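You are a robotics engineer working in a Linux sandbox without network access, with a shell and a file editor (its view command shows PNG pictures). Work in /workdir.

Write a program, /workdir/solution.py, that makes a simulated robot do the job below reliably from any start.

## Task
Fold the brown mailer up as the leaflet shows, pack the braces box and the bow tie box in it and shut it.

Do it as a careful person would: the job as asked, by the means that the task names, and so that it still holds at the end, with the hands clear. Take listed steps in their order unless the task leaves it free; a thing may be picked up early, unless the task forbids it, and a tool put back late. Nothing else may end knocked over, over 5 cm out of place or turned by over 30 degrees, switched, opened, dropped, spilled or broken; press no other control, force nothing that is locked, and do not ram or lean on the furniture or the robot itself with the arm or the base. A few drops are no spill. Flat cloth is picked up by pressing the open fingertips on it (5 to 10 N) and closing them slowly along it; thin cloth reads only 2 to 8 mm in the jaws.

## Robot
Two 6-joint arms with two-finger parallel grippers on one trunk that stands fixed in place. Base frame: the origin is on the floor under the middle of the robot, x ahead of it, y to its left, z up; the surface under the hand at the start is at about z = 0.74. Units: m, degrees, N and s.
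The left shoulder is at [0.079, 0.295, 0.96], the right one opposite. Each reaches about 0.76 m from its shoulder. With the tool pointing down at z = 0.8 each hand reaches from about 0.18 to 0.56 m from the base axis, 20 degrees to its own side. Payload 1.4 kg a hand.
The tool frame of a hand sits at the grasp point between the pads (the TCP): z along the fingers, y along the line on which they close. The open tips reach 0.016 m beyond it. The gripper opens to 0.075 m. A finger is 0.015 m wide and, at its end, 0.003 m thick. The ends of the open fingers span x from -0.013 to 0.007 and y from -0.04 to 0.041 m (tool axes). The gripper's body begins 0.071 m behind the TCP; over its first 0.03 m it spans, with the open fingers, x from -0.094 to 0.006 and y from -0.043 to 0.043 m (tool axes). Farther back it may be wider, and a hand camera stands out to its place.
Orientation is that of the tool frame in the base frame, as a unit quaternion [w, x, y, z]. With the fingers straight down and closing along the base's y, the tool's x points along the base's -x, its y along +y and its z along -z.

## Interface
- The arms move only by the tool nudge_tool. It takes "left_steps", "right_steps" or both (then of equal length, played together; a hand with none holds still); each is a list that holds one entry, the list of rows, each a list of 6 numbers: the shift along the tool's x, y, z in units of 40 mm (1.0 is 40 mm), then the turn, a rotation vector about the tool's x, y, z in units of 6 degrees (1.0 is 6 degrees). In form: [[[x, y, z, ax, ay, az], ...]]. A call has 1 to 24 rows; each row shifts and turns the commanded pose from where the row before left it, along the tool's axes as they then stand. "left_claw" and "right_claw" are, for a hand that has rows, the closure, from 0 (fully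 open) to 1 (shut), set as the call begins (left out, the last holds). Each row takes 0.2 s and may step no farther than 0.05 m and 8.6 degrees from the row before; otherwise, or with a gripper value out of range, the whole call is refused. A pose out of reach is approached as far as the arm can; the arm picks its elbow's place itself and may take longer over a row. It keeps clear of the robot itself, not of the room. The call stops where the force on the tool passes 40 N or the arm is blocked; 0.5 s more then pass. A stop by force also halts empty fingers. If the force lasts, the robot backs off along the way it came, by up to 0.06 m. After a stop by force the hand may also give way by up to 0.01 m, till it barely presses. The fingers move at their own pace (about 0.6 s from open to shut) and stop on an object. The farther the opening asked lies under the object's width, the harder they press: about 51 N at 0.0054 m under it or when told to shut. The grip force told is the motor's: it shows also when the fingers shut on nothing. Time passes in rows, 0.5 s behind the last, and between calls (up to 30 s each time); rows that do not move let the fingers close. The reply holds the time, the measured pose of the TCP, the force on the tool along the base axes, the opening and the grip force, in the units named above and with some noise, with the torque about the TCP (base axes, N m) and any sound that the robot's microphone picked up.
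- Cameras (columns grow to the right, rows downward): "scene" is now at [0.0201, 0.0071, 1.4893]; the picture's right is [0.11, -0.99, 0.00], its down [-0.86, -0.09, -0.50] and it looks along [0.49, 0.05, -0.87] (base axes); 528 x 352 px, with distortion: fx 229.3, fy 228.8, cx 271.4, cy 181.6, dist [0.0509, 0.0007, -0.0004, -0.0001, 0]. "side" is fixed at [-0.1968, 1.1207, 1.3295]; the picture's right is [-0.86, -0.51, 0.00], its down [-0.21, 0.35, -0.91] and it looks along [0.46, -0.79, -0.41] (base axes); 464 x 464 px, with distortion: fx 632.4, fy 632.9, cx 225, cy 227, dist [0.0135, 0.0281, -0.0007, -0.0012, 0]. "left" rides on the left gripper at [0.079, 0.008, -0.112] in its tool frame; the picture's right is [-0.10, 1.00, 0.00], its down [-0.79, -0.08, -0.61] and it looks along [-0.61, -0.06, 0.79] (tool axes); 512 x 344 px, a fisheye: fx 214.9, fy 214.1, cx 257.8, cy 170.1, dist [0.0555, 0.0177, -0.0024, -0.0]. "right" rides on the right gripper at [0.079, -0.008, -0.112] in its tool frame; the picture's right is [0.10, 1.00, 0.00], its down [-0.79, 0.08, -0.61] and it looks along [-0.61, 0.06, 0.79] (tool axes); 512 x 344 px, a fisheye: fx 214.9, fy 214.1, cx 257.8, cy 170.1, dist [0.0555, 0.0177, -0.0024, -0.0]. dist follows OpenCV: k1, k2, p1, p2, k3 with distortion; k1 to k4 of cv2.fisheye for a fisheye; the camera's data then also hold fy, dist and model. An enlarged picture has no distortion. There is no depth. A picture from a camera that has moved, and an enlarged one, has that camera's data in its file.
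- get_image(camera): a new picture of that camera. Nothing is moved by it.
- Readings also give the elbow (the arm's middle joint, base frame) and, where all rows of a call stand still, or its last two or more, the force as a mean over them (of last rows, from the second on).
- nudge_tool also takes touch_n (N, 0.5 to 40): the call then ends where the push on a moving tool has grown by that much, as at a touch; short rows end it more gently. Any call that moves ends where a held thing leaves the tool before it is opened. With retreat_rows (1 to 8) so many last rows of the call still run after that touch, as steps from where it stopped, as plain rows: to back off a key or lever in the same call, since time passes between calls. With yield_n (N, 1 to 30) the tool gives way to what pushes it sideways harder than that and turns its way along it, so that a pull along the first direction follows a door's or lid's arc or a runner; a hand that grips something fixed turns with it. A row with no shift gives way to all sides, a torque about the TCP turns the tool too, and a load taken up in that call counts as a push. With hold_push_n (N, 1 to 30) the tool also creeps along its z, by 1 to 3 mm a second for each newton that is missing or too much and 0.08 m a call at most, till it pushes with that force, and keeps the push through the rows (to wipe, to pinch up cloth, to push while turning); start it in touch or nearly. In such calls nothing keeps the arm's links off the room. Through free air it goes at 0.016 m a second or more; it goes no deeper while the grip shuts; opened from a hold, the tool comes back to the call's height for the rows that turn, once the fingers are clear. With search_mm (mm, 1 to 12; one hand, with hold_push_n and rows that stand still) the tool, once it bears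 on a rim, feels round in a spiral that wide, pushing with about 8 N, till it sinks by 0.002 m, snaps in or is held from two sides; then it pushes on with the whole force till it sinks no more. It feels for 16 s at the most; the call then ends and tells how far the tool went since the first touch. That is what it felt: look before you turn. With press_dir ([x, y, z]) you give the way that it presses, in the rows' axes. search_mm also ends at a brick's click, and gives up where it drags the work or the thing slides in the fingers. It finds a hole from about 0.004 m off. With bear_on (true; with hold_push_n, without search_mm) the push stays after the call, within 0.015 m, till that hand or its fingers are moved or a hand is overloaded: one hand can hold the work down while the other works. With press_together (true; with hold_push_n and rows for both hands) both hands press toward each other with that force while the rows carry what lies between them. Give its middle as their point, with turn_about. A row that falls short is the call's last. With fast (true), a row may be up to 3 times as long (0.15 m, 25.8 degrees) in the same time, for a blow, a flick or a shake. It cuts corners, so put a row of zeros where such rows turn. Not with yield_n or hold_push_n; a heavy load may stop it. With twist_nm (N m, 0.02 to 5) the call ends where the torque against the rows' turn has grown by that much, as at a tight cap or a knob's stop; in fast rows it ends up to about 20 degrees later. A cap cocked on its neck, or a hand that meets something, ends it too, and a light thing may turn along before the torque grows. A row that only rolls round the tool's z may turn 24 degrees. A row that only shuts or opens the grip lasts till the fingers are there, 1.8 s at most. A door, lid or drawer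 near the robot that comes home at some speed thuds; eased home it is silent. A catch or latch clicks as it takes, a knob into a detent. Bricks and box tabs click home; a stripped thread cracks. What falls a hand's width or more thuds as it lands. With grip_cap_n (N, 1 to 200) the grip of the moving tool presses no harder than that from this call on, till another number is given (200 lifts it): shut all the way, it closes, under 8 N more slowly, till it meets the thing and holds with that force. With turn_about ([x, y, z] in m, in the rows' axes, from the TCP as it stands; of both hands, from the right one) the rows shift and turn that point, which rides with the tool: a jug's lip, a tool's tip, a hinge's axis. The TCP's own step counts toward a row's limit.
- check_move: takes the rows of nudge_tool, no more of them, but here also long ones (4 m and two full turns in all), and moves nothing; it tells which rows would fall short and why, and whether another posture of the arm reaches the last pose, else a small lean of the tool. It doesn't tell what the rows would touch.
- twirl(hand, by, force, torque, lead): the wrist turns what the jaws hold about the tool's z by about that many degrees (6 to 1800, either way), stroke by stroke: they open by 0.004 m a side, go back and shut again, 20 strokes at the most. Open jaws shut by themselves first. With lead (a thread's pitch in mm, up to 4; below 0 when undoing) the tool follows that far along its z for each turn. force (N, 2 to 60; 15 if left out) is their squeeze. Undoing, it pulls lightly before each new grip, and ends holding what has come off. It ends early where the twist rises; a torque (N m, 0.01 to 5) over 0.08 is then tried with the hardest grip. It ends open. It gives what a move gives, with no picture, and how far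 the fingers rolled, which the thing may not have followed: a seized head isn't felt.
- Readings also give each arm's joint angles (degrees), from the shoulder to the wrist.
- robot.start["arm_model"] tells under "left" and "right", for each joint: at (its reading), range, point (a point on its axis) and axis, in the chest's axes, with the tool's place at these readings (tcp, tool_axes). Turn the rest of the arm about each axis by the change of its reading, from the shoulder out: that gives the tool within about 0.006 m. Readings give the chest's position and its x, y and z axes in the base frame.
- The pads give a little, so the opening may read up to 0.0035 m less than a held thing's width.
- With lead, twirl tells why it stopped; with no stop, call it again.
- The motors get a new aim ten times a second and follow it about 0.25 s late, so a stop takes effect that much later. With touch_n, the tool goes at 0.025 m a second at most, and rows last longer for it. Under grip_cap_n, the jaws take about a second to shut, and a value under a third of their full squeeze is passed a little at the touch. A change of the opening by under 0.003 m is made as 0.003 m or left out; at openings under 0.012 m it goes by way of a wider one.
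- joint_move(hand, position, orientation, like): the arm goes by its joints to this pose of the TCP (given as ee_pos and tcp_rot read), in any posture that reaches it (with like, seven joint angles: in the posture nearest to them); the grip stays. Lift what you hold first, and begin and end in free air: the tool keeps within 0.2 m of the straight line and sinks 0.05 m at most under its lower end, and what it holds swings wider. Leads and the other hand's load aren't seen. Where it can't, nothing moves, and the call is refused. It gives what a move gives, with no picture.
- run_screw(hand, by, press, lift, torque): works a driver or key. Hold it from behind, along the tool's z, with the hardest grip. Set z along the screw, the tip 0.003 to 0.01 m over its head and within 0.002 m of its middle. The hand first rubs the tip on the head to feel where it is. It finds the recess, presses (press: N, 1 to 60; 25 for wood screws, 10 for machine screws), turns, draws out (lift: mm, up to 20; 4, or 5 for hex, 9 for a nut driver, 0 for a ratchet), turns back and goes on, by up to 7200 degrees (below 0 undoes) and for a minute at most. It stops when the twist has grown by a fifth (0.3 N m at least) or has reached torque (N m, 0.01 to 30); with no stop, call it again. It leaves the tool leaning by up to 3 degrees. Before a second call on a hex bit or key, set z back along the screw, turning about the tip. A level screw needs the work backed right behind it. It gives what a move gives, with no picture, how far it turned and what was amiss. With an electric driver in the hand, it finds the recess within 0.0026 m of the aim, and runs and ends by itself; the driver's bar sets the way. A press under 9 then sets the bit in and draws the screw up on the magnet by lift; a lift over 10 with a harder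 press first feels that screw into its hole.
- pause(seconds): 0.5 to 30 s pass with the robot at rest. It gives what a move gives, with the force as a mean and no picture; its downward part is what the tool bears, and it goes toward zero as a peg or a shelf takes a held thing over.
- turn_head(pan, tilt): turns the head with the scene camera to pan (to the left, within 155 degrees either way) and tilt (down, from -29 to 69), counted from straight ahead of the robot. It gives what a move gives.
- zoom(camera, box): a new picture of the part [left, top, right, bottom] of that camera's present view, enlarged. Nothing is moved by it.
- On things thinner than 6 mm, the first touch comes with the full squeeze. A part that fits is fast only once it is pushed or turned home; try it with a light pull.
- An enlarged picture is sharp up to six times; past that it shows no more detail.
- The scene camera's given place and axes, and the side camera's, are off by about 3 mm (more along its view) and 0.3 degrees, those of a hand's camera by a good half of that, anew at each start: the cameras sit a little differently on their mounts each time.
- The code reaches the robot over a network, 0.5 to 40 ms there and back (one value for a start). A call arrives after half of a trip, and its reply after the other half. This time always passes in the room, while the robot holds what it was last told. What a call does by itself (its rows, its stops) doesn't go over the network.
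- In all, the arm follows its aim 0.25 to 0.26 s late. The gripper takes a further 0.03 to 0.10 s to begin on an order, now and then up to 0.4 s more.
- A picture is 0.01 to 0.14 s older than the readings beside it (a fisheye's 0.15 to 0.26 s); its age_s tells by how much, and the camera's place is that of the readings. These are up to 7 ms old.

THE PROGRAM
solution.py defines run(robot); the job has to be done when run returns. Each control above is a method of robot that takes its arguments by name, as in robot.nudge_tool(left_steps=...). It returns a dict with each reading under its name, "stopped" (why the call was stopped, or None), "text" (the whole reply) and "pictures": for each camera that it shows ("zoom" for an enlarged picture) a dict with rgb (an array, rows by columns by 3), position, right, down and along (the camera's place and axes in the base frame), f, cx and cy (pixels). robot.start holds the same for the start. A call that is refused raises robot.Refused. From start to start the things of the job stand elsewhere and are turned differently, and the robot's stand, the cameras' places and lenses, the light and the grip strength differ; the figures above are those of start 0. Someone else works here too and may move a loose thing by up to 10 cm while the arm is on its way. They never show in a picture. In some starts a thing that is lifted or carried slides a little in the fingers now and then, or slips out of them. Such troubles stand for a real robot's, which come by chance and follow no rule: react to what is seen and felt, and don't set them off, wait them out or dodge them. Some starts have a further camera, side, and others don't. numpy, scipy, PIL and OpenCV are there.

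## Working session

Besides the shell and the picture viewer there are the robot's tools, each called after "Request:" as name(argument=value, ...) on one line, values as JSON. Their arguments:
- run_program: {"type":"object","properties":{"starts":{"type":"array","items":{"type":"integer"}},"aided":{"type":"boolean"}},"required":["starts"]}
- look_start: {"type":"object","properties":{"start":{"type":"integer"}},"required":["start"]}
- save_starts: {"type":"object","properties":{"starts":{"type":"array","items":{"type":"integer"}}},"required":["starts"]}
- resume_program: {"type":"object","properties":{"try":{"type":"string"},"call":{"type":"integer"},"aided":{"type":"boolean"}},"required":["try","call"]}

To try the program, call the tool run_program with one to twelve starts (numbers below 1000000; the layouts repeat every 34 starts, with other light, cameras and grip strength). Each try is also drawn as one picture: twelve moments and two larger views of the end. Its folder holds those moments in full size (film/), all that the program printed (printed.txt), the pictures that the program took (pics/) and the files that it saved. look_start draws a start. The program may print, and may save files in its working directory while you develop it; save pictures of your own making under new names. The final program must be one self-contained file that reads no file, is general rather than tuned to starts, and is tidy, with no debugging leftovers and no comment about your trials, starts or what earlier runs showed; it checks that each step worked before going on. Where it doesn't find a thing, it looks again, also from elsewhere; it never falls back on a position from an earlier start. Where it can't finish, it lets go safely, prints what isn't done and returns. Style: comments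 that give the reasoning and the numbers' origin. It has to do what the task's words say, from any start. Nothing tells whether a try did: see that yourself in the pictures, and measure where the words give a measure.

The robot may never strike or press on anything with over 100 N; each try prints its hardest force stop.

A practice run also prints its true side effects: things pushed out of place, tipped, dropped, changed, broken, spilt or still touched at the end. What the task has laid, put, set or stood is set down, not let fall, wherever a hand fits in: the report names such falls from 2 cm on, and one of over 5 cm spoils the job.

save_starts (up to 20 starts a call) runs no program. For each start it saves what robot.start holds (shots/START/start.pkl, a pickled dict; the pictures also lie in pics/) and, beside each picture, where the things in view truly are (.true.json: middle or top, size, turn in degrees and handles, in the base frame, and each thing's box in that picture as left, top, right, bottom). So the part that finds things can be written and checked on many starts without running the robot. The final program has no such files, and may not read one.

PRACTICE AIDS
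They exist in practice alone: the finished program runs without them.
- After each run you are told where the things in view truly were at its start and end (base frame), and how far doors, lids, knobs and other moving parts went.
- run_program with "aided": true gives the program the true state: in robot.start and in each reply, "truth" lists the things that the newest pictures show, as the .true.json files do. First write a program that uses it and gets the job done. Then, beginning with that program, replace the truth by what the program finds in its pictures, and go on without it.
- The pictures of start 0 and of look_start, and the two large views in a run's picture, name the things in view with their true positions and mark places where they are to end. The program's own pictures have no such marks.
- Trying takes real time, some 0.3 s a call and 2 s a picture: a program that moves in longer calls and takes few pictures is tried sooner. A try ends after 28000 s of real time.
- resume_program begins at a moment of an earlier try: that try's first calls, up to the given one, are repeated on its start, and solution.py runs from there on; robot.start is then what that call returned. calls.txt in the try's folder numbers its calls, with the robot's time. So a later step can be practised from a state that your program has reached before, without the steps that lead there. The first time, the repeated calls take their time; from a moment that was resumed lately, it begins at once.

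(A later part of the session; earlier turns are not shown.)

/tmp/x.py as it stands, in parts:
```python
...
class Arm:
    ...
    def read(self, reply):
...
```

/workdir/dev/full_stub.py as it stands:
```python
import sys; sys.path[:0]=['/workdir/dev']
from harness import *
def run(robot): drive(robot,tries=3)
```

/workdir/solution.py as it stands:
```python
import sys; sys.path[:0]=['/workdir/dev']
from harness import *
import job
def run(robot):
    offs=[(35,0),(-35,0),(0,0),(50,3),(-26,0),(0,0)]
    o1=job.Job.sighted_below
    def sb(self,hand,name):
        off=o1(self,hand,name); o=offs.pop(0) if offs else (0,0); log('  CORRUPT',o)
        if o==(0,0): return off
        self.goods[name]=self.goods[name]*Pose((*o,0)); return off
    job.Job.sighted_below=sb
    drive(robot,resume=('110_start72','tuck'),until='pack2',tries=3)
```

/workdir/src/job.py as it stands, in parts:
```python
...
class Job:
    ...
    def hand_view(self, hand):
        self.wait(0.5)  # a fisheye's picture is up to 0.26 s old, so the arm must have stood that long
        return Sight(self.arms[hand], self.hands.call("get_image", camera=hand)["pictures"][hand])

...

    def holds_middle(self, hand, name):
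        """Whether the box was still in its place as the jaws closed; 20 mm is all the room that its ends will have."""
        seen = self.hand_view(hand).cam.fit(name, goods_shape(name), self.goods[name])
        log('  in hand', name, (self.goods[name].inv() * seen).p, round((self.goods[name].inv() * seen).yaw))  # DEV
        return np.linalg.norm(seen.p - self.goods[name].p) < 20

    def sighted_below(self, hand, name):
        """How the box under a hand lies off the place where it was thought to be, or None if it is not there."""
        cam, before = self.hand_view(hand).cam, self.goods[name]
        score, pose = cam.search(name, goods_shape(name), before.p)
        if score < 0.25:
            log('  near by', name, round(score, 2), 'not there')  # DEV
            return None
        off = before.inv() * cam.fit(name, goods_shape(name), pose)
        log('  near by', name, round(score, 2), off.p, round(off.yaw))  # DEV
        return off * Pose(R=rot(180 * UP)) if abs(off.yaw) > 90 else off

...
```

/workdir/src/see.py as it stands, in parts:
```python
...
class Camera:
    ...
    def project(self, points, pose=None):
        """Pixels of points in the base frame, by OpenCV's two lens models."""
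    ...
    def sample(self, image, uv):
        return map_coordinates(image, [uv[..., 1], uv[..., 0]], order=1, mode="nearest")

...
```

View /workdir/v/m.png

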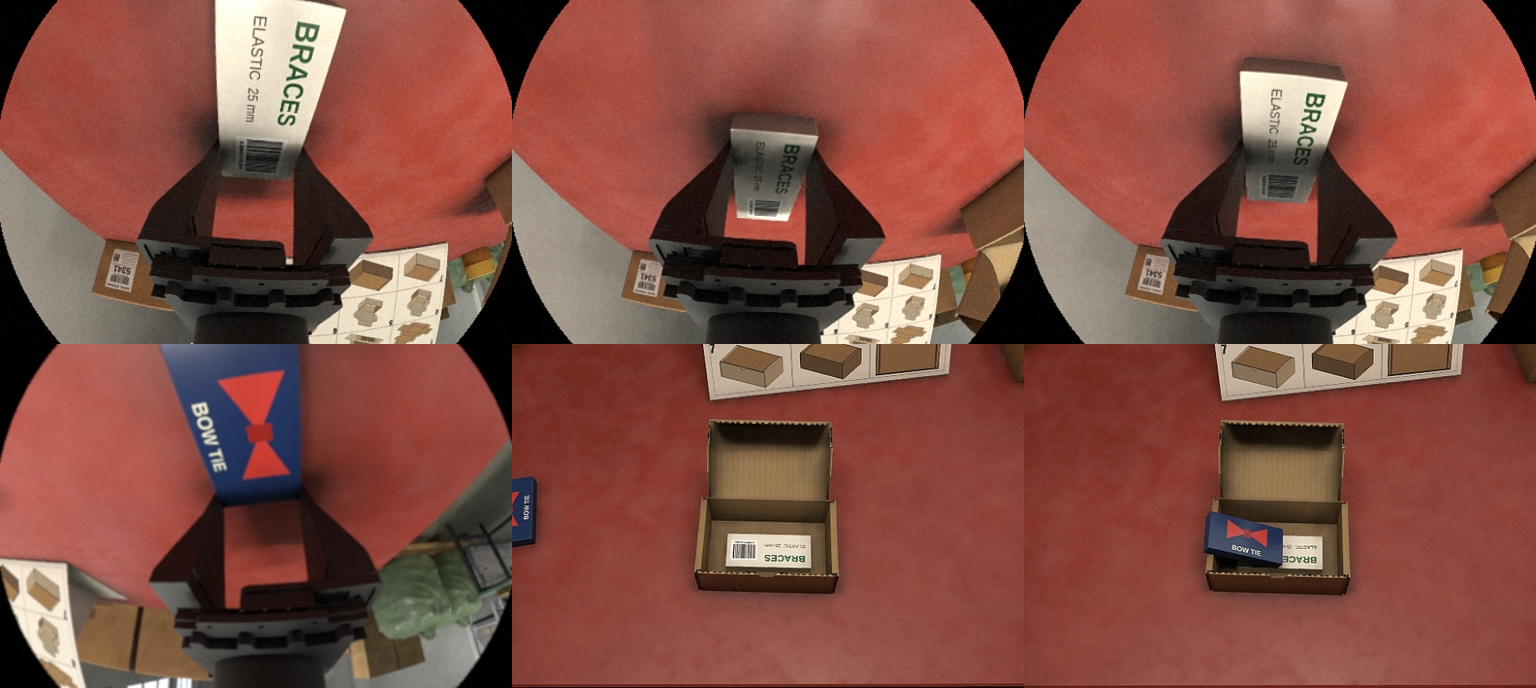

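```bash
cd /workdir; python3 - <<'E'
s=open('src/job.py').read()
a=s.index('    def holds_middle'); b=s.index('    def sighted_below')
s=s[:a]+'''    def holds_middle(self, hand, name):
        """Whether the box was still in its place as the jaws closed, for its ends will have only 20 mm of room.

        If it has been moved along its length, a line across its top 15 mm from one end shows nothing but table.
        """
        cam, (length, _, height) = self.hand_view(hand).cam, GOODS[name]
        lines = [[(end * (length / 2 - 15), y, height) for y in range(-20, 21, 5)] for end in (1, -1)]
        log('  in hand', name, [[d for d in range(-16, 41, 2) if cam.sample(cam.table, cam.project(self.goods[name] * [(end * (length / 2 - d), y, height) for y in range(-20, 21, 5)])).min() < 0.5][:1] for end in (1, -1)])  # DEV
        return all(cam.sample(cam.table, cam.project(self.goods[name] * line)).min() < 0.5 for line in lines)

'''+s[b:]
open('src/job.py','w').write(s)
E
sed -i 's/offs=.*/offs=[(35,0),(-35,0),(22,0),(-22,0),(0,0),(50,3),(-26,0),(24,0),(-45,0),(0,0)]/' solution.py
```

```text
(no output)
```

Request:
resume_program(try="110_start72", call=548, aided=true)

```text
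start 72: the program ran to its end; ended at 935 s after 75 calls; force stops 0; side effects: none; picture: runs/114_start72/film.png
truly, at the start (base frame, m): brown mailer middle [0.361, 0.025, 0.741], turned 42.0 degrees; braces box middle [0.407, -0.316, 0.749], turned 21.0 degrees; brown mailer inside top [0.358, 0.028, 0.743], turned 42.0 degrees; bow tie box middle [0.456, 0.374, 0.749], turned 10.0 degrees; brown mailer left front ear middle [0.334, -0.116, 0.741], turned to -0.0 degrees (shut 90.0, open 0.0); brown mailer right lid wing middle [0.321, 0.223, 0.741], turned to 0.0 degrees (shut 90.0, open 0.0); brown mailer right back ear middle [0.388, 0.166, 0.741], turned to 0.0 degrees (shut 90.0, open 0.0); brown mailer left wall top middle [0.245, -0.082, 0.741], turned to 0.0 degrees (shut 90.0, open 0.0); brown mailer left outer wall middle [0.27, -0.059, 0.741], turned to -0.0 degrees (shut 90.0, open 0.0); brown mailer left inner wall middle [0.22, -0.104, 0.741], turned to 0.0 degrees (shut 90.0, open 0.0); brown mailer lid middle [0.245, 0.152, 0.741], turned to -0.0 degrees (shut 90.0, open 0.0); brown mailer back wall middle [0.302, 0.089, 0.741], turned to -0.0 degrees (shut 90.0, open 0.0); brown mailer right outer wall middle [0.453, 0.109, 0.741], turned to -0.0 degrees (shut 90.0, open 0.0); brown mailer front wall middle [0.42, -0.039, 0.741], turned to 0.0 degrees (shut 90.0, open 0.0); brown mailer right wall top middle [0.478, 0.132, 0.741], turned to 0.0 degrees (shut 90.0, open 0.0); brown mailer tuck flap middle [0.19, 0.212, 0.741], turned to -0.0 degrees (shut 90.0, open 0.0)
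truly, at the end (base frame, m): brown mailer middle [0.387, -0.003, 0.741], turned -92.0 degrees; braces box middle [0.386, 0.017, 0.752], turned 88.0 degrees; brown mailer inside top [0.391, -0.003, 0.743], turned -92.0 degrees; bow tie box middle [0.386, -0.001, 0.77], turned -92.0 degrees; brown mailer right wall top middle [0.384, -0.093, 0.803], turned to 88.7 degrees (shut 90.0, open 0.0); brown mailer left wall top middle [0.39, 0.088, 0.803], turned to 80.7 degrees (shut 90.0, open 0.0); brown mailer right lid wing middle [0.463, -0.086, 0.859], turned to 92.8 degrees (shut 90.0, open 0.0); brown mailer left lid wing middle [0.468, 0.076, 0.859], turned to 93.7 degrees (shut 90.0, open 0.0); brown mailer right outer wall middle [0.384, -0.096, 0.772], turned to 89.5 degrees (shut 90.0, open 0.0); brown mailer left outer wall middle [0.39, 0.091, 0.772], turned to 89.6 degrees (shut 90.0, open 0.0); brown mailer right inner wall middle [0.385, -0.089, 0.773], turned to 90.7 degrees (shut 90.0, open 0.0); brown mailer left inner wall middle [0.39, 0.084, 0.774], turned to 98.5 degrees (shut 90.0, open 0.0)
truly, parts that move: brown mailer left front ear turns from 90 (shut) to 0 (open) degrees: -0 at the start, -0 to -0 on the way, -0 at the end; brown mailer right lid wing turns from 90 (shut) to 0 (open) degrees: 0 at the start, 0 to 92.8 on the way, 92.8 at the end; brown mailer right back ear turns from 90 (shut) to 0 (open) degrees: 0 at the start, 0 to 0 on the way, 0 at the end; brown mailer left wall top turns from 90 (shut) to 0 (open) degrees: 0 at the start, 0 to 80.7 on the way, 80.7 at the end; brown mailer left outer wall turns from 90 (shut) to 0 (open) degrees: -0 at the start, -0 to 89.6 on the way, 89.6 at the end; brown mailer left inner wall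 turns from 90 (shut) to 0 (open) degrees: 0 at the start, 0 to 98.5 on the way, 98.5 at the end; brown mailer lid turns from 90 (shut) to 0 (open) degrees: -0 at the start, -41.6 to -0 on the way, -41.6 at the end; brown mailer back wall turns from 90 (shut) to 0 (open) degrees: -0 at the start, -0 to 89.1 on the way, 89.1 at the end
```

```bash
cd /workdir; grep -E "CORR|in hand|down|TROU|share" runs/114_*/log.txt | cut -c1-160; tail -3 runs/114_*/printed.txt
```

```text
  share braces box 0.0
  CORRUPT (35, 0)
  in hand braces box [[32], [-16]]
  CORRUPT (-35, 0)
  in hand braces box [[-16], [24]]
  CORRUPT (22, 0)
  in hand braces box [[18], [-16]]
  CORRUPT (-22, 0)
  in hand braces box [[-16], [14]]
  down True right 51.7 [2.4 0.8 8.5] [387,-3,0 y-92 t0]  [0.386, 0.017, 0.754] 3
  share braces box 0.32
  share bow tie box 0.0
  CORRUPT (0, 0)
  in hand bow tie box [[8], [-8]]
  down True left 53.900000000000006 [ 0.7  0.4 28.3] [387,-3,0 y-92 t0]  [0.385, -0.001, 0.771] 3
  share bow tie box 0.29
```

```bash
cd /workdir && grep -n "def holds_middle" -A60 src/pack.py && cat dev/full_stub.py
```

```text
(no output)
```

```bash
cd /workdir && cat src/pack.py
```

```text
from fold import *
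# ---
# ---------------------------------------------------------------- Packing, shutting and the order of the work

TRIES = 3


class Packer(Folder):
    def is_packed(self, name):
        """Whether the box's colour shows in the mailer's mouth: lying flat in there, it fills about 0.3 of it."""
        mouth = self.view.cover([slab([(80, 50), (-80, 50), (-80, -50), (80, -50)], 0)], self.box.shifted(RIM * UP))
        log('  share', name, round(np.average(self.view.looks_like[name], weights=mouth), 2))  # DEV
        return np.average(self.view.looks_like[name], weights=mouth) > 0.1

    def pack(self, name, height):
        """Lays a box in the middle of the mailer, on whatever is there up to this height.

        It travels low as far as the mailer's side, crosses 18 mm above the rim and 15 mm toward the front, where
        the gripper clears the lid, and is let go only once it bears on its support. The jaws then open by no more
        than they need, for want of room.
        """
        self.find_goods(name)
        side, over = 230 * np.sign((self.box.inv() * self.goods[name].p)[0]), RIM + 18
        stops = [(side, -15, 16), (side, -15, over), (0, -15, over), (0, 3, over), (0, 3, height + 10), (0, 3, height + 1)]
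        hand, grasp, route = self.pick(name, [[self.box * Pose(stop, rot((4, 0, 0))) for stop in stops]])
        arm, ways = self.arms[hand], [stop * grasp for stop in route]
        done = (self.carry(hand, name, arm.aim.shifted(16 * UP), *ways[:4], step=20)
                and self.carry(hand, name, ways[4], (ways[5], -2 * UP), step=6))
        log('  down', done, hand, arm.gap, self.finger_place(hand), T(), R.T[name]['centre'], R.T[name]['tilt'])  # DEV
        if not done:
            self.lower(hand, name)
        self.go(hand, arm.aim, gap=GOODS[name][1] + 7)
        high = arm.aim.shifted((ways[3].p[2] + 20 - arm.aim.p[2]) * UP)
        way_out = ways[2:0:-1] if abs(self.finger_place(hand)[0]) < 150 else []  # from over the mailer, the way it came
        self.go(hand, high, *[way.shifted(20 * UP) for way in way_out], step=15)
        self.rest(hand)

    def fork(self, lid, radius, gap=75, lean=14, push=(0, 0, 0)):
        """The waypoint with the far finger behind the lid, radius from its hinge, and the near one before the tuck flap.

        While the lid leans back farther than the finger, it is the lid's top edge that bears on the finger's flank.
        """
        frame = panel_poses({"back": 89, "lid": lid})["lid"]
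        spot = frame * (5, 117.5 + radius, 0)
        if lid < lean:
            spot = frame * (5, 227.2, 0) + (109.7 - radius) * vec(0, sin(lean), -cos(lean))
        pose, push = self.way("right", spot, 15, lean, roll=90, push=push)
        return pose.shifted(self.box.R @ rot((0, 15, 0)) @ rot((lean, 0, 0)) @ (0, -gap / 2, 0)), push

    def close_lid(self):
        """Shuts the lid with the wings inside the side walls and the tuck flap inside the front wall.

        The 53 mm tuck flap on the 110 mm lid sweeps a circle of 122 mm, which is wider than the mouth. So at 51
        degrees, just before it would land on the front wall, the jaws close and curl it in; they open again once its
        edge is inside, at 71 degrees. The left hand meanwhile presses on the side wall's top, out of the wing's way.
        """
        k = ('B', 'lid', 'tuck', 'rw', 'lw', 'F')  # DEV
        arm = self.arms["right"]
        self.hold("left", (88, -22), 60, 6, roll=0, force=20, height=RIM)
        if self.finger_place("left")[2] < RIM - 16:  # twice what the fingers flex under this force
            raise Stopped("the hand slipped off the side wall")
        pose, push = self.fork(-48, 92)
        self.approach("right", (pose.shifted(self.box.R @ (0, 10, 0)), push), gap=75, back=70, up=35)
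        self.go("right", *[self.fork(lid, radius, 75, lean, (0, -2 * cos(lid), -2 * sin(lid))) for lid, radius, lean in
                           ((-26, 85, 12), (0, 85, 8), (15, 88, 2), (30, 88, -2), (44, 84, -2), (51, 68, 3))], step=10)
        log('  over', T(*k), arm.force)  # DEV
        # The flap's edge has only a few mm to spare here, so most of the lag that is read is added to the next aim.
        offset = np.zeros(3)
        for lid, radius, gap, lean in ((51, 67, 58, 4), (51, 66, 44, 6), (57, 66, 44, 12), (64, 66, 44, 19),
                                       (71, 66, 44, 24), (76, 66, 49, 14), (80, 68, 56, 5), (84, 72, 70, -2)):
            pose, push = self.fork(lid, radius, gap, lean, -4 * UP)
            self.go("right", (pose.shifted(offset), push), gap=gap, step=6, turn=4)
            miss = pose * TIP - arm.pose * TIP
            offset[:2] += 0.7 * miss[:2]
            log('  ', lid, T(*k), arm.force, round(arm.gap), miss)  # DEV
        self.release("left")
        self.go("right", self.fork(90, 75, 75, -5, -10 * UP), gap=75, step=6)
        self.folds.update(lid=90, tuck=90)
        self.withdraw("right", back=30, up=70)
        log('  tucked', T(*k))  # DEV
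        # The flap's friction holds the lid only when it is right home, so it gets a last push near its front edge.
        self.track()
        self.hold("right", (0, -32), 12, 12, force=22, height=RIM)
        self.wait(3)
        log('  pressed home', T(*k))  # DEV
        self.release("right")
        log('  end', T(*k))  # DEV

    def is_shut(self):
        """Whether the lid is evenly lit over the whole 113 mm of the mouth, along two strips near its sides.

        Seen from the head, each 10 degrees that it stands open leave a dark band of 10 mm along the front wall.
        """
        x, y = np.meshgrid(np.r_[-75:-67, 68:76], np.arange(-70.0, 70))
        uv = self.view.project(self.box * np.c_[x.ravel(), y.ravel(), np.full(x.size, RIM)]).reshape(*x.shape, 2)
        light, card = (self.view.sample(image, uv) for image in (self.view.green, self.view.looks_like["mailer"]))
        lit = (card * ramp(light / np.median(light[40:100], 0), 0.7, 0.9)).sum(0).mean()
        log('  lit', round(lit, 1))  # DEV
        return self.folds["lid"] > 30 and lit > 107.5

    # ---- Checking and trying again

    def clear_hands(self):
        """After a mishap: lets go and backs each hand out along its fingers, the one that holds the work down last.

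        The moves are short and each may fail, so that a finger that is caught on the card can work itself free.
        """
        for hand in sorted(HANDS, key=lambda h: -self.arms[h].push[2]):
            arm = self.arms[hand]
            if (arm.pose * TIP)[2] < TABLE + 240:  # lower than at rest
                with suppress(Stopped):
                    self.go(hand, arm.aim)
                    if 1 < arm.gap < 60:
                        self.go(hand, arm.aim, gap=arm.gap + 15)
                for _ in range(2):
                    with suppress(Stopped):
                        self.go(hand, arm.aim * Pose((0, 0, -30)), step=10)
                for _ in range(3):
                    with suppress(Stopped):
                        self.go(hand, arm.aim.shifted(30 * UP))
            self.rest(hand)

    def insist(self, step, *arguments):
        """Repeats a step on the flat blank that checks its own result."""
        for _ in range(TRIES - 1):
            try:
                return step(*arguments)
            except Stopped as trouble:  # DEV
                log('  TROUBLE', trouble, where_from(trouble))  # DEV
                self.clear_hands()  # DEV
                self.find_blank()  # DEV
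            except Stopped:
                self.clear_hands()
                self.find_blank()
        return step(*arguments)

    def achieve(self, done, place, creases, step, *arguments):
        """Repeats a step at its working place until it is done; the creases that it moves are measured after each try."""
        for _ in range(TRIES):
            if done():
                return
            try:
                if self.folds.get("tuck", 0) < 45:  # after that the goods are due to be packed
                    self.keep_clear()
                if place:
                    self.bring(on_table(place, 0, -90))
                step(*arguments)
            except Stopped as trouble:  # DEV
                log('  TROUBLE', trouble, where_from(trouble))  # DEV
                self.clear_hands()  # DEV
            except Stopped:
                self.clear_hands()
            self.track(*creases)
        if not done():
            raise Stopped(f"it did not hold in {TRIES} tries")

    def bend(self, crease, least, place, others, step, *arguments):
        """Repeats a step until the crease is measured at this angle or more."""
        try:
            self.achieve(lambda: self.folds.get(crease, 0) >= least, place, [crease, *others], step, *arguments)
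        except Stopped:
            if self.folds.get(crease, 0) < 0.9 * least:  # the later folds pull in one that stays a few degrees short
                raise

    def steps(self):
        """The whole job, as (aim, method, its arguments).

        Each least angle is what its fold should leave, less the 5 to 8 degrees by which the head may misjudge it.
        """
        yield "find the blank and the goods", self.survey
        yield "calibrate the arms", self.insist, self.calibrate
        for name in GOODS:
            yield f"clear the {name} from the working place", self.insist, self.park, name
        yield "slide the blank to the working place", self.insist, self.place_blank
        # The errors change with posture, so a second series is taken where the work is done.
        yield "calibrate the arms there", self.insist, self.calibrate

        near, far = self.work_place(AHEAD["back"]).p[0], self.work_place().p[0]
        yield "lift a side flap's edge", self.bend, "right wall top", 18, None, [], self.cock_side, "right"
        yield "start the front wall", self.bend, "front", 17, far, [], self.start_wall, "front"
        yield "start the back wall", self.bend, "back", 17, near, ["right wall top"], self.start_wall, "back"
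        ears = {wall: [f"{hand} {wall} ear" for hand in HANDS] for wall in ("front", "back")}
        yield "raise the back wall", self.bend, "back", 84, near, ["lid", *ears["back"]], self.fold_back
        yield "raise the front wall", self.bend, "front", 78, AHEAD["front"], ears["front"], self.fold_front
        for wall, least in (("front", 78), ("back", 84)):
            for hand, ear in zip(HANDS, ears[wall]):
                yield f"fold the {ear}", self.bend, ear, 76, AHEAD[wall], [wall], self.turn_ear, hand, wall
            yield f"square the {wall} wall", self.bend, wall, least, AHEAD[wall], [], self.square_wall, wall
        for hand, place in (("right", AHEAD["back"]), ("left", AHEAD["side"])):
            creases = [f"{hand} {part}" for part in ("outer wall", "wall top", "inner wall")]
            yield f"lock the {hand} wall", self.achieve, lambda: hand in self.locked, place, creases, self.fold_side, hand
        place = AHEAD["lid"]
        for hand in ("right", "left"):
            yield f"fold the {hand} wing", self.bend, f"{hand} wing", 86, place, ["lid"], self.fold_wing, hand
        yield "fold the tuck flap", self.bend, "tuck", 76, place, [], self.fold_tuck

        height = CARD
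        for name in GOODS:
            yield f"pack the {name}", self.achieve, lambda: self.is_packed(name), place, [], self.pack, name, height
            height += GOODS[name][2]
        yield "shut the lid", self.achieve, self.is_shut, place, ["lid"], self.close_lid


def run(robot):
    job = Packer(robot)
    steps = job.steps()
    for aim, step, *arguments in steps:
        try:
            step(*arguments)
        except Exception as trouble:  # whatever went wrong, the hands must not stay on the work
            with suppress(Stopped):
                job.clear_hands()
            rest = ", ".join(later for later, *_ in steps)
            print(f"Could not {aim}: {trouble}." + (f" Not done either: {rest}." if rest else ""))
            return
    print("The mailer is folded, packed and shut.")
```

```bash
cd /workdir && grep -n "holds_middle" src/*.py; cat src/job.py; cat dev/full_stub.py; ls dev src
```

```text
src/job.py:355:    def holds_middle(self, hand, name):
src/job.py:401:                if self.holds(hand, name) and self.holds_middle(hand, name):
from see import *
# ---
# ---------------------------------------------------------------- Finding things and moving them about

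SIDE = {"left": -1, "right": 1}  # the sign of each hand's side along the mailer's x; along the base's y it is the opposite
OTHER = {"left": "right", "right": "left"}
DOWN = np.diag([-1.0, 1.0, -1.0])  # fingers straight down, closing along the base's y
BALANCE = Pose((0, 45, 0))  # the point of the flat blank about which it needs least room to turn
# Where a finger may press on the blank's right half, at least 25 mm inside its outline.
FINGER_SPOTS = [(0, -80), (60, -85), (110, -80), (50, 0), (100, 0), (140, 0), (185, 0), (50, 85), (110, 80), (0, 150),
                (50, 150), (100, 175), (40, 200), (40, 245)]
# The angles between which each kind of crease can stand once the hands have left it.
CREASE_RANGES = {"front": (0, 110), "back": (0, 110), "lid": (-70, 92), "tuck": (-10, 87), "ear": (-60, 110),
                 "wing": (-20, 94), "outer wall": (0, 100), "wall top": (0, 100), "inner wall": (0, 110)}
# How far ahead of the robot the floor's middle lies for each kind of work, with the lid away from the robot. The
# wrists reach behind the back wall only up to 380 mm and round the lid up to 400 mm, while work on the front wall
# needs 440 mm to keep them off the robot's own plate.
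AHEAD = {"back": 372, "side": 378, "lid": 384, "front": 440}


def plan_cells(points):
    """The cells of PLAN under these points, as (column, row)."""
    return np.round((points[:, :2] - PLAN[0, 0]) / GRID).astype(np.int32)[:, ::-1].copy()


class Job:
    """What is known of the table: the mailer's pose (box) and crease angles (folds), and the poses of the goods."""

    def __init__(self, robot):
        self.hands = Hands(robot)
        self.arms = self.hands.arms
        self.box, self.folds, self.locked, self.goods = None, {}, set(), {}
        self.free, self.near, self.far = None, 0, 0  # the free part of the table: its cells, and its extent along x
        self.wide = self.view = None  # the head's last whole picture, and its last enlarged one of the mailer
        self.scene_error, self.series = Pose(), []

    # ---- Moving a hand

    def go(self, hand, *ways, gap=None, **options):
        return self.hands.move({hand: list(ways)}, gaps=None if gap is None else {hand: gap}, **options)

    def wait(self, seconds):
        self.hands.call("pause", seconds=seconds)

    def rest(self, *hands):
        """Takes hands out to the side, clear of the work and of the head's view of it."""
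        for hand in hands or HANDS:
            self.hands.jump(hand, self.leaning(hand, vec(300, -440 * SIDE[hand], 1000), 20))

    def leaning(self, hand, tip, lean):
        """The pose with the finger ends at this place in which the tool leans toward its own shoulder."""
        away = tip - self.arms[hand].points[0]
        R = rot(np.degrees(np.arctan2(away[1], away[0])) * UP) @ rot((0, -lean, 0)) @ DOWN
        return Pose(tip - R @ TIP, R)

    def way(self, hand, point, tilt=0, lean=0, yaw=0, roll=0, push=(0, 0, 0), finger=0):
        """A waypoint (pose, force) in the mailer's frame, given for the right hand and mirrored for the left.

        The tool stands on the point with its camera toward the robot. It then rolls about itself, leans toward the
        robot, tilts toward its own side and swings round toward the robot by yaw. finger is how far outward of the
        middle of the jaws the spot lies that is put on the point. These four angles are everywhere chosen to keep
        the gripper's body clear of the card and of the other hand, and the wrist's joints inside their limits.
        """
        s = SIDE[hand]
        upright = axes(-UP, (s * sin(roll), -cos(roll), 0))
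        R = self.box.R @ rot(-s * yaw * UP) @ rot((0, s * tilt, 0)) @ rot((lean, 0, 0)) @ upright
        tip = self.box * (vec(*point) * (s, 1, 1))
        return Pose(tip - R @ (TIP - (0, s * finger, 0)), R), self.box.R @ (vec(*push) * (s, 1, 1))

    def staging(self, hand, pose, back, up, out):
        """Poses in free air: behind and above this one, ahead or back where the arm is most at ease, then outward."""
        poses = [(pose * Pose((0, 0, -back))).shifted((ahead, 0, up)) for ahead in (0, up / 2, -up / 2)]
        above = max(poses, key=lambda p: min(self.arms[hand].ease(p), 20))
        return [above] + [above.shifted((0, -out * SIDE[hand], 0))] * (out > 0)

    def approach(self, hand, way, gap=0, back=50, up=60, out=0):
        """Brings a hand from its rest to a waypoint, from behind and above, and the last 10 mm along its fingers."""
        *nearer, first = self.staging(hand, way[0], back, up, out)
        if abs(self.arms[hand].gap - gap) > 20:
            self.go(hand, self.arms[hand].aim, gap=gap, grip_cap_n=200)
        self.hands.jump(hand, first)
        self.go(hand, *nearer, way[0] * Pose((0, 0, -10)), way, gap=gap, grip_cap_n=200)

    def withdraw(self, hand, back=50, up=60, out=0):
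        """Takes the push off, backs out along the fingers and goes to rest."""
        pose = self.arms[hand].aim
        self.go(hand, pose, pose * Pose((0, 0, -back)), *self.staging(hand, pose, back, up, out))
        self.rest(hand)

    # ---- Looking

    def scene(self, around=None, radius=0):
        """A picture from the head, enlarged to this radius around a point if one is given."""
        if around is None:
            self.wide = cam = Camera(self.hands.call("get_image", camera="scene")["pictures"]["scene"])
        else:
            (u, v), (rows, columns) = self.wide.project(around)[0], self.wide.green.shape
            r = radius * self.wide.f[0] / np.linalg.norm(around - self.wide.pose.p)
            window = np.clip([u - 1.3 * r, v - r, u + 1.3 * r, v + r], 0, [columns, rows] * 2)
            cam = Camera(self.hands.call("zoom", camera="scene", box=window.tolist())["pictures"]["zoom"])
        cam.pose = self.scene_error * cam.pose
        return cam

    def hand_view(self, hand):
        self.wait(0.5)  # a fisheye's picture is up to 0.26 s old, so the arm must have stood that long
        return Sight(self.arms[hand], self.hands.call("get_image", camera=hand)["pictures"][hand])

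    def look_ahead(self):
        self.hands.call("turn_head", pan=0, tilt=60)
        self.scene()

    def glances(self):
        """Pictures from the head: straight ahead, then to either side with that side's hand drawn in."""
        yield self.scene()
        for hand in HANDS:
            self.hands.jump(hand, self.leaning(hand, vec(280, -230 * SIDE[hand], 1040), 20))
            self.hands.call("turn_head", pan=-30 * SIDE[hand], tilt=52)
            cam = self.scene()
            self.rest(hand)
            self.look_ahead()
            yield cam

    def locate(self, name, shape):
        """Where a thing lies on the table.

        The score is the product of two shares, so 0.45 means two thirds of the top and of the rim, and 0.25 half
        of each. A sighting between the two is taken only after the other views have shown nothing better.
        """
        sightings = []
        for cam in self.glances():
            sightings.append((*cam.search(name, shape), cam))
            log('  locate', name, round(sightings[-1][0], 2), sightings[-1][1] and sightings[-1][1].p)  # DEV
            if sightings[-1][0] > 0.45:
                break
        score, pose, cam = max(sightings, key=lambda sighting: sighting[0])
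        if score < 0.25:
            raise Stopped(f"the {name} is nowhere to be seen on the table")
        return cam.fit(name, shape, pose)

    def find_blank(self):
        self.box = self.locate("mailer", mailer_shape({}))
        self.track()

    def find_goods(self, name):
        self.goods[name] = self.locate(name, goods_shape(name))

    def track(self, *creases):
        """Measures where the mailer is now, and the angles of the creases named."""
        self.view = cam = self.scene(self.box * (0, 50, 30), 250)
        ranges = {c: next(r for name, r in CREASE_RANGES.items() if c.endswith(name)) for c in creases
                  if not ("wall" in c and c.split()[0] in self.locked)}
        self.box, angles = MailerFit(cam, self.near, self.far).measure(self.folds, self.box, ranges)
        self.folds.update(angles)
        DUMP(self, cam, angles)  # DEV

    def survey(self):
        """Finds the blank, the goods and the free part of the table, from its front edge to the leaflet."""
        self.rest()
        self.look_ahead()
        self.box = self.locate("mailer", mailer_shape({}))
        for name in GOODS:
            self.find_goods(name)
        cam = self.wide
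        things = [cam.cover(mailer_shape({}), self.box)] + [cam.cover(goods_shape(n), p) for n, p in self.goods.items()]
        free = cam.plan(np.maximum(cam.table, cv2.dilate(sum(things), np.ones((7, 7)))), TABLE) > 0.5
        self.free = cv2.morphologyEx(free.astype(np.uint8), cv2.MORPH_OPEN, np.ones((5, 5)))
        # Percentiles, since the blank may overhang the edge, and the leaflet takes up only part of the blank's width.
        x, y = PLAN.transpose(2, 0, 1)
        self.near = np.percentile(np.where(self.free, x, 1000).min(0)[abs(y[0]) < 400], 70)
        self.far = np.percentile(np.where(self.free, x, 0).max(0)[abs(y[0]) < 260], 10)
        log('  near', self.near, 'far', self.far)  # DEV
        self.track()

    def lies_at(self, goal, distance=12, angle=4):
        off = goal.inv() * self.box
        return np.hypot(*off.p[:2]) < distance and abs(off.yaw) < angle

    # ---- Calibrating

    def viewpoints(self, arm, count):
        """Poses 110 mm over the blank from which the hand's camera sees it, as unlike in their joints as can be."""
        over = (-60, 60), (40, 60), (-60, -40), (40, -40), (0, 0)
        nearer = (-130, 120), (-60, 150), (-140, 20)  # for a blank that lies far off on the other hand's side
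        tilts = (0, 0, 0), (0, 35, 0), (35, 0, 0), (-35, 0, 0), (0, -25, 0)
        found = []
        for places in (over, nearer):
            for (dx, dy), yaw, tilt in product(places, range(-160, 161, 40), tilts):
                pose = Pose(self.box.p + (dx, dy * arm.side, 110), rot(yaw * UP) @ DOWN @ rot(tilt))
                eye, sight = pose * (79, 0, -112), pose.R @ (-0.61, 0, 0.79)  # the camera's mount, as given
                spot = eye + sight * (TABLE - eye[2]) / min(sight[2], -0.01)
                aimed = sight[2] < -0.55 and np.linalg.norm(spot - self.box * (0, 30, 0)) < 120
                # The errors are still unknown, so the wrist stays 80 mm from the plate and 8 degrees from its limits.
                if aimed and (pose * (-44, 0, -190))[0] > 240 and arm.ease(pose) > 8:
                    found.append((arm.joints_for(pose, arm.first_guess(pose))[0], pose))
            if len(found) >= count:
                break
        if not found:
            raise Stopped(f"the {arm.name} hand cannot get a view of the blank")
        spread = np.array([q for q, _ in found]) * (2, 2, 2, 1, 1, 0.5)  # the big joints move the tool most
        chosen = [np.linalg.norm(spread - spread.mean(0), axis=1).argmin()]
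        while len(chosen) < count:
            chosen.append(np.linalg.norm(spread[:, None] - spread[chosen], axis=2).min(1).argmax())
        return [found[i][1] for i in sorted(chosen, key=lambda i: found[i][0][5])]

    def calibrate(self):
        """Measures the arms' errors with the flat blank as the target, and ties the head's camera to them.

        Each picture gives 6 numbers, so four of the eight are the least for an arm's 22 unknowns. A series counts
        only if the blank lay still throughout.
        """
        for _ in range(3):
            sights, before = [], self.box
            for hand, arm in self.arms.items():
                for pose in self.viewpoints(arm, 8):
                    self.hands.jump(hand, pose)
                    sight = self.hand_view(hand)
                    if sight.match(self.box):
                        sights.append(sight)
                self.rest(hand)
            self.find_blank()
            counts = [sum(sight.arm is arm for sight in sights) for arm in self.arms.values()]
            log('  sights', counts)  # DEV
            if self.lies_at(before, 4, 1.5) and min(counts) >= 4:
                break
        else:
            raise Stopped("the hands' cameras did not get a steady view of the blank")
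        self.series.append((sights, self.box))
        box = calibrate(self.arms, self.series)
        log('  cal', [len(s) for s, _ in self.series], box.p, box.yaw, T())  # DEV
        shift, self.box = box * self.box.inv(), box
        self.scene_error, self.goods = shift * self.scene_error, {n: shift * p for n, p in self.goods.items()}
        self.rest()

    # ---- Sliding things about

    def slide(self, strokes):
        """Presses each hand's finger ends on the first of its points and draws them through the others.

        Card grips the fingers no better than it grips the table (both about 0.45), so it follows them only by
        some 70 percent, and pressing harder than 6 N merely jams the leaning tool.
        """
        def way(hand, point, lift=0, push=(0, 0, 0)):
            reach = np.linalg.norm((point - self.arms[hand].points[0])[:2])
            lean = np.interp(reach, (510, 620, 650), (25, 45, 50))  # the farther off, the more, to keep the elbow bent
            return self.leaning(hand, point + lift * UP, lean), vec(*push)

        for hand, points in strokes.items():
            self.hands.jump(hand, way(hand, points[0], 110)[0])
        self.hands.move({h: way(h, p[0], 12) for h, p in strokes.items()}, gaps=dict.fromkeys(strokes, 0))
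        with suppress(Stopped):  # a jam only ends the stroke early
            self.hands.move({h: [way(h, p[0]), way(h, p[0], 0, -6 * UP)]
                             + [way(h, b, 0, 6 * (0.45 * unit(b - a + 1e-6) - UP)) for a, b in zip(p, p[1:])]
                             for h, p in strokes.items()}, step=10)
        self.hands.move({h: [self.arms[h].pose.shifted(z * UP) for z in (15, 110)] for h in strokes}, step=40)
        self.rest(*strokes)

    def can_slide(self, hand, points):
        """Which of these paths (paths by points by 3) a hand can follow with its tool leaning by 25 degrees.

        The camera then trails the fingers by 150 mm and must clear the robot's plate; the fingers must be over the table.
        """
        away = (points - self.arms[hand].points[0])[..., :2]
        reach = np.linalg.norm(away, axis=-1)
        camera_x = points[..., 0] - 150 * away[..., 0] / reach
        return ((reach > 240) & (reach < 535) & (camera_x > 185) & (points[..., 0] > self.near + 15)).all(-1)

    def blank_strokes(self, goal):
        """The two fingers' paths that bring the blank farthest toward the goal, or one finger's where two cannot reach.

        A stroke may overshoot by a third, as the card lags by that much. Fingers far apart turn the blank best, and
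        the grippers need 150 mm between them.
        """
        spots = np.array([(s * x, y, CARD) for x, y in FINGER_SPOTS for s in (1, -1)])
        here, there = self.box * BALANCE, goal * BALANCE
        best = 0, None
        for share in (1.35, 1, 0.7, 0.5, 0.35, 0.2):
            paths = np.stack([here.towards(there, t) * BALANCE.inv() * spots for t in np.linspace(0, share, 7)], 1)
            left, right = paths[self.can_slide("left", paths)], paths[self.can_slide("right", paths)]
            apart = left[:, None] - right
            span = np.linalg.norm(apart[:, :, 0], axis=-1)
            score = share * np.minimum(span, 330) * (apart[..., 1].min(-1) > 150)
            if score.size and score.max() > best[0]:
                i, j = np.unravel_index(score.argmax(), score.shape)
                best = score.max(), {"left": left[i], "right": right[j]}
        if best[1]:
            return best[1]
        paths = np.stack([here.shifted(t * (there.p - here.p)) * BALANCE.inv() * spots for t in np.linspace(0, 1, 4)], 1)
        for hand in HANDS:
            usable = paths[self.can_slide(hand, paths)]
            if len(usable):
                return {hand: min(usable, key=lambda path: np.linalg.norm(path[0] - here.p))}
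        raise Stopped("the blank lies out of reach")

    def work_place(self, most=420):
        """The flat blank's place: its front wall (117 mm) on the table, its tuck flap (280 mm) short of the leaflet.

        The arms can work on it from 330 to 420 mm ahead.
        """
        return on_table(np.clip(min(max(self.near + 115, AHEAD["back"]), self.far - 292), 330, most), 0, -90)

    def place_blank(self):
        """Slides the blank until it lies within 22 mm and 8 degrees of its place, from where a side flap can be taken."""
        goal = self.work_place()
        for _ in range(16):
            if self.lies_at(goal, 22, 8):
                return
            self.slide(self.blank_strokes(goal))
            self.find_blank()
        raise Stopped("the blank could not be slid to the working place")

    def draw_nearer(self, name):
        """Drags a box that lies too far off for a grasp, by a spot on its top 20 mm inside the nearest edges."""
        pose, (length, width, height) = self.goods[name], GOODS[name]
        hand = "left" if pose.p[1] > 0 else "right"
        inside = vec(length / 2 - 20, width / 2 - 20)
        top = pose * (*np.clip((pose.inv() * self.arms[hand].points[0])[:2], -inside, inside), height)
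        way = vec(420, -370 * SIDE[hand], top[2]) - top  # toward the middle of this hand's reach, beside the work
        self.slide({hand: [top, top + unit(way) * min(110, np.linalg.norm(way))]})
        self.find_goods(name)

    # ---- Carrying the goods

    def plan_carry(self, name, routes):
        """The easiest (hand, grasp in the box's frame, route) for the first route that can be followed, or None.

        A route is a list of the box's poses. The jaws close across its width with their ends 5 mm above its underside,
        and it may go either end first. A lean of 15 degrees, which is preferred, keeps the wrist mid-range.
        """
        pose = self.goods[name]
        grasps = []
        for hand, arm in self.arms.items():
            for flip in (0, 180):
                for lean in (15, 0, 28, -15, 38, -28):
                    R = rot(flip * UP) @ rot((0, -lean, 0)) @ DOWN
                    grasp = Pose(5 * UP - R @ TIP, R)
                    ease = min(arm.ease((pose * grasp).shifted(z * UP)) for z in (0, 80))
                    if ease > 3:
                        grasps.append((min(ease, 15), lean, hand, grasp))
        for route in routes:
            rated = []
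            for turned in (route, [stop * Pose(R=rot(180 * UP)) for stop in route]):
                stops = [pose.towards(turned[0], t) for t in (0.25, 0.5, 0.75)] + turned
                for ease, lean, hand, grasp in grasps:
                    least = min(ease, *[self.arms[hand].ease(stop * grasp) for stop in stops])
                    rated.append((least - abs(lean - 15) / 20, hand, grasp, turned))
            best = max(rated, key=lambda r: r[0], default=[0])
            if best[0] > 1:
                return best[1:]
        return None

    def holds(self, hand, name):
        """Whether the jaws read the box's width, less the up to 3.5 mm that the pads give."""
        return -4 < self.arms[hand].gap - GOODS[name][1] < 1.5

    def holds_middle(self, hand, name):
        """Whether the box was still in its place as the jaws closed, for its ends will have only 20 mm of room.

        If it has been moved along its length, a line across its top 15 mm from one end shows nothing but table.
        """
        cam, (length, _, height) = self.hand_view(hand).cam, GOODS[name]
        lines = [[(end * (length / 2 - 15), y, height) for y in range(-20, 21, 5)] for end in (1, -1)]
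        log('  in hand', name, [[d for d in range(-16, 41, 2) if cam.sample(cam.table, cam.project(self.goods[name] * [(end * (length / 2 - d), y, height) for y in range(-20, 21, 5)])).min() < 0.5][:1] for end in (1, -1)])  # DEV
        return all(cam.sample(cam.table, cam.project(self.goods[name] * line)).min() < 0.5 for line in lines)

    def sighted_below(self, hand, name):
        """How the box under a hand lies off the place where it was thought to be, or None if it is not there."""
        cam, before = self.hand_view(hand).cam, self.goods[name]
        score, pose = cam.search(name, goods_shape(name), before.p)
        if score < 0.25:
            log('  near by', name, round(score, 2), 'not there')  # DEV
            return None
        off = before.inv() * cam.fit(name, goods_shape(name), pose)
        log('  near by', name, round(score, 2), off.p, round(off.yaw))  # DEV
        return off * Pose(R=rot(180 * UP)) if abs(off.yaw) > 90 else off

    def pick(self, name, routes):
        """Grasps a box so that it can go along one of the routes, and returns that plan.

        The open jaws leave only 10 mm a side, so the hand's own camera checks the box from 80 mm above. Beyond 15 mm
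        or 10 degrees from its place the grasp is planned anew, and where it has been taken away the head looks for it.
        """
        for _ in range(6):
            plan = self.plan_carry(name, routes)
            if not plan:
                self.draw_nearer(name)
                continue
            hand, grasp, _ = plan
            self.hands.jump(hand, (self.goods[name] * grasp).shifted(80 * UP))
            self.go(hand, self.arms[hand].aim, gap=75)
            off = self.sighted_below(hand, name)
            if off:
                self.goods[name] *= off
                if np.linalg.norm(off.p) > 15 or abs(off.yaw) > 10:
                    self.rest(hand)
                    continue
                pose = self.goods[name] * grasp
                self.go(hand, pose.shifted(25 * UP))
                self.go(hand, pose, step=6, touch_n=10)
                self.go(hand, self.arms[hand].aim, gap=0, grip_cap_n=20)  # ample for a small carton, and does not dent it
                log('  gap', self.arms[hand].gap)  # DEV
                if self.holds(hand, name) and self.holds_middle(hand, name):
                    return plan
                self.go(hand, self.arms[hand].aim, gap=75)
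                self.go(hand, pose.shifted(80 * UP))
            self.rest(hand)
            self.find_goods(name)
        raise Stopped(f"the {name} could not be picked up")

    def carry(self, hand, name, *ways, **options):
        """Moves a box in the jaws; false where it was lost or met something."""
        return not self.go(hand, *ways, carrying=True, **options)["stopped"] and self.holds(hand, name)

    def lower(self, hand, name):
        """Sets a box that is still in the jaws down where it is."""
        arm = self.arms[hand]
        if self.holds(hand, name):
            self.go(hand, arm.aim.shifted((TABLE - (arm.aim * TIP)[2]) * UP), step=5, touch_n=6)

    def parking_spots(self, name):
        """Places for a box beside the work, nearest first; none if it has 20 mm of room where it is.

        Taken are the blank's way to its place, the other box, and the work itself: the flaps reach 218 mm to each
        side, and the hand that scoops them up some 90 mm more.
        """
        goal = self.work_place()
        taken = (self.free == 0).astype(np.uint8)
        taken[(abs(PLAN[..., 1]) < 310) & (PLAN[..., 0] < goal.p[0] + 300)] = 1
        solids = [(self.box * BALANCE).towards(goal * BALANCE, t) * BALANCE.inv() * plate
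                  for t in np.linspace(0, 1, 12) for plate in PLATES.values()]
        for solid in solids + [p * goods_shape(n)[0] for n, p in self.goods.items() if n != name]:
            cv2.fillConvexPoly(taken, cv2.convexHull(plan_cells(solid)), 1)
        room = GRID * cv2.distanceTransform(1 - taken, cv2.DIST_L2, 5)

        def clearance(pose):
            cells = plan_cells(pose * goods_shape(name)[0])
            return room[cells[:, 1].clip(0, len(room) - 1), cells[:, 0].clip(0, room.shape[1] - 1)].min()

        here = self.goods[name]
        if clearance(here) > 20:
            return []
        # Each mm of room short of 35 weighs as much as 20 mm of way, so that a box once parked stays parked.
        spots = [on_table(x, y, 0) for x in range(310, 500, 30) for y in range(-560, 561, 15)]
        spots.sort(key=lambda p: np.linalg.norm(p.p - here.p) + 20 * max(0, 35 - clearance(p)))
        return spots[:12]

    def park(self, name):
        """Moves a box out of the way, only 14 mm above the table, so that it cannot fall far if it slips."""
        for _ in range(4):
            self.find_goods(name)
            spots = self.parking_spots(name)
            if not spots:
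                return
            hand, grasp, (_, target) = self.pick(name, [[spot.shifted(80 * UP), spot] for spot in spots])
            arm = self.arms[hand]
            if self.carry(hand, name, arm.aim.shifted(14 * UP), (target * grasp).shifted(14 * UP), step=20):
                self.go(hand, (target * grasp, -2 * UP), step=5)
            else:
                self.lower(hand, name)
            self.go(hand, arm.aim, gap=75)
            self.go(hand, arm.aim.shifted(80 * UP))
            self.rest(hand)
        raise Stopped(f"the {name} could not be put out of the way")

    def keep_clear(self):
        """Parks a box anew where someone has moved it, by more than the head's few pixels of doubt."""
        for name, before in list(self.goods.items()):
            self.find_goods(name)
            if np.linalg.norm(self.goods[name].p - before.p) > 25:
                self.park(name)
import sys; sys.path[:0]=['/workdir/dev']
from harness import *
def run(robot): drive(robot,tries=3)
dev:
L
S
TT
__pycache__
a.py
b.py
base.py
body.py
build.py
c.py
c1.py
c2.py
c3.py
c4.py
c5.py
c6.py
cal18.pkl
cal33.pkl
cal6.pkl
d.py
dbg.py
dry.py
drypatch.py
e.py
e1.py
e2.py
e3.py
ev.py
f.py
full_stub.py
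g.py
g2.py
g3.py
h.py
harness.py
i.py
k1.py
locks.py
locks2.py
locks3.py
margins.py
mont.py
ov.py
ov2.py
ov3.py
ov4.py
pnp.pkl
reach.py
showd.py
t1.py
t2.py
t3.py
te.py
te2.py
te3.py
te4.py
top.py
trk.py
trk2.py
trk3.py
trk4.py
trk5.py
trk6.py
ts.py
vis.py

src:
__pycache__
arm.py
fold.py
geom.py
job.py
mailer.py
pack.py
see.py
```

```bash
cd /workdir && cp dev/full_stub.py solution.py
```

```text
(no output)
```

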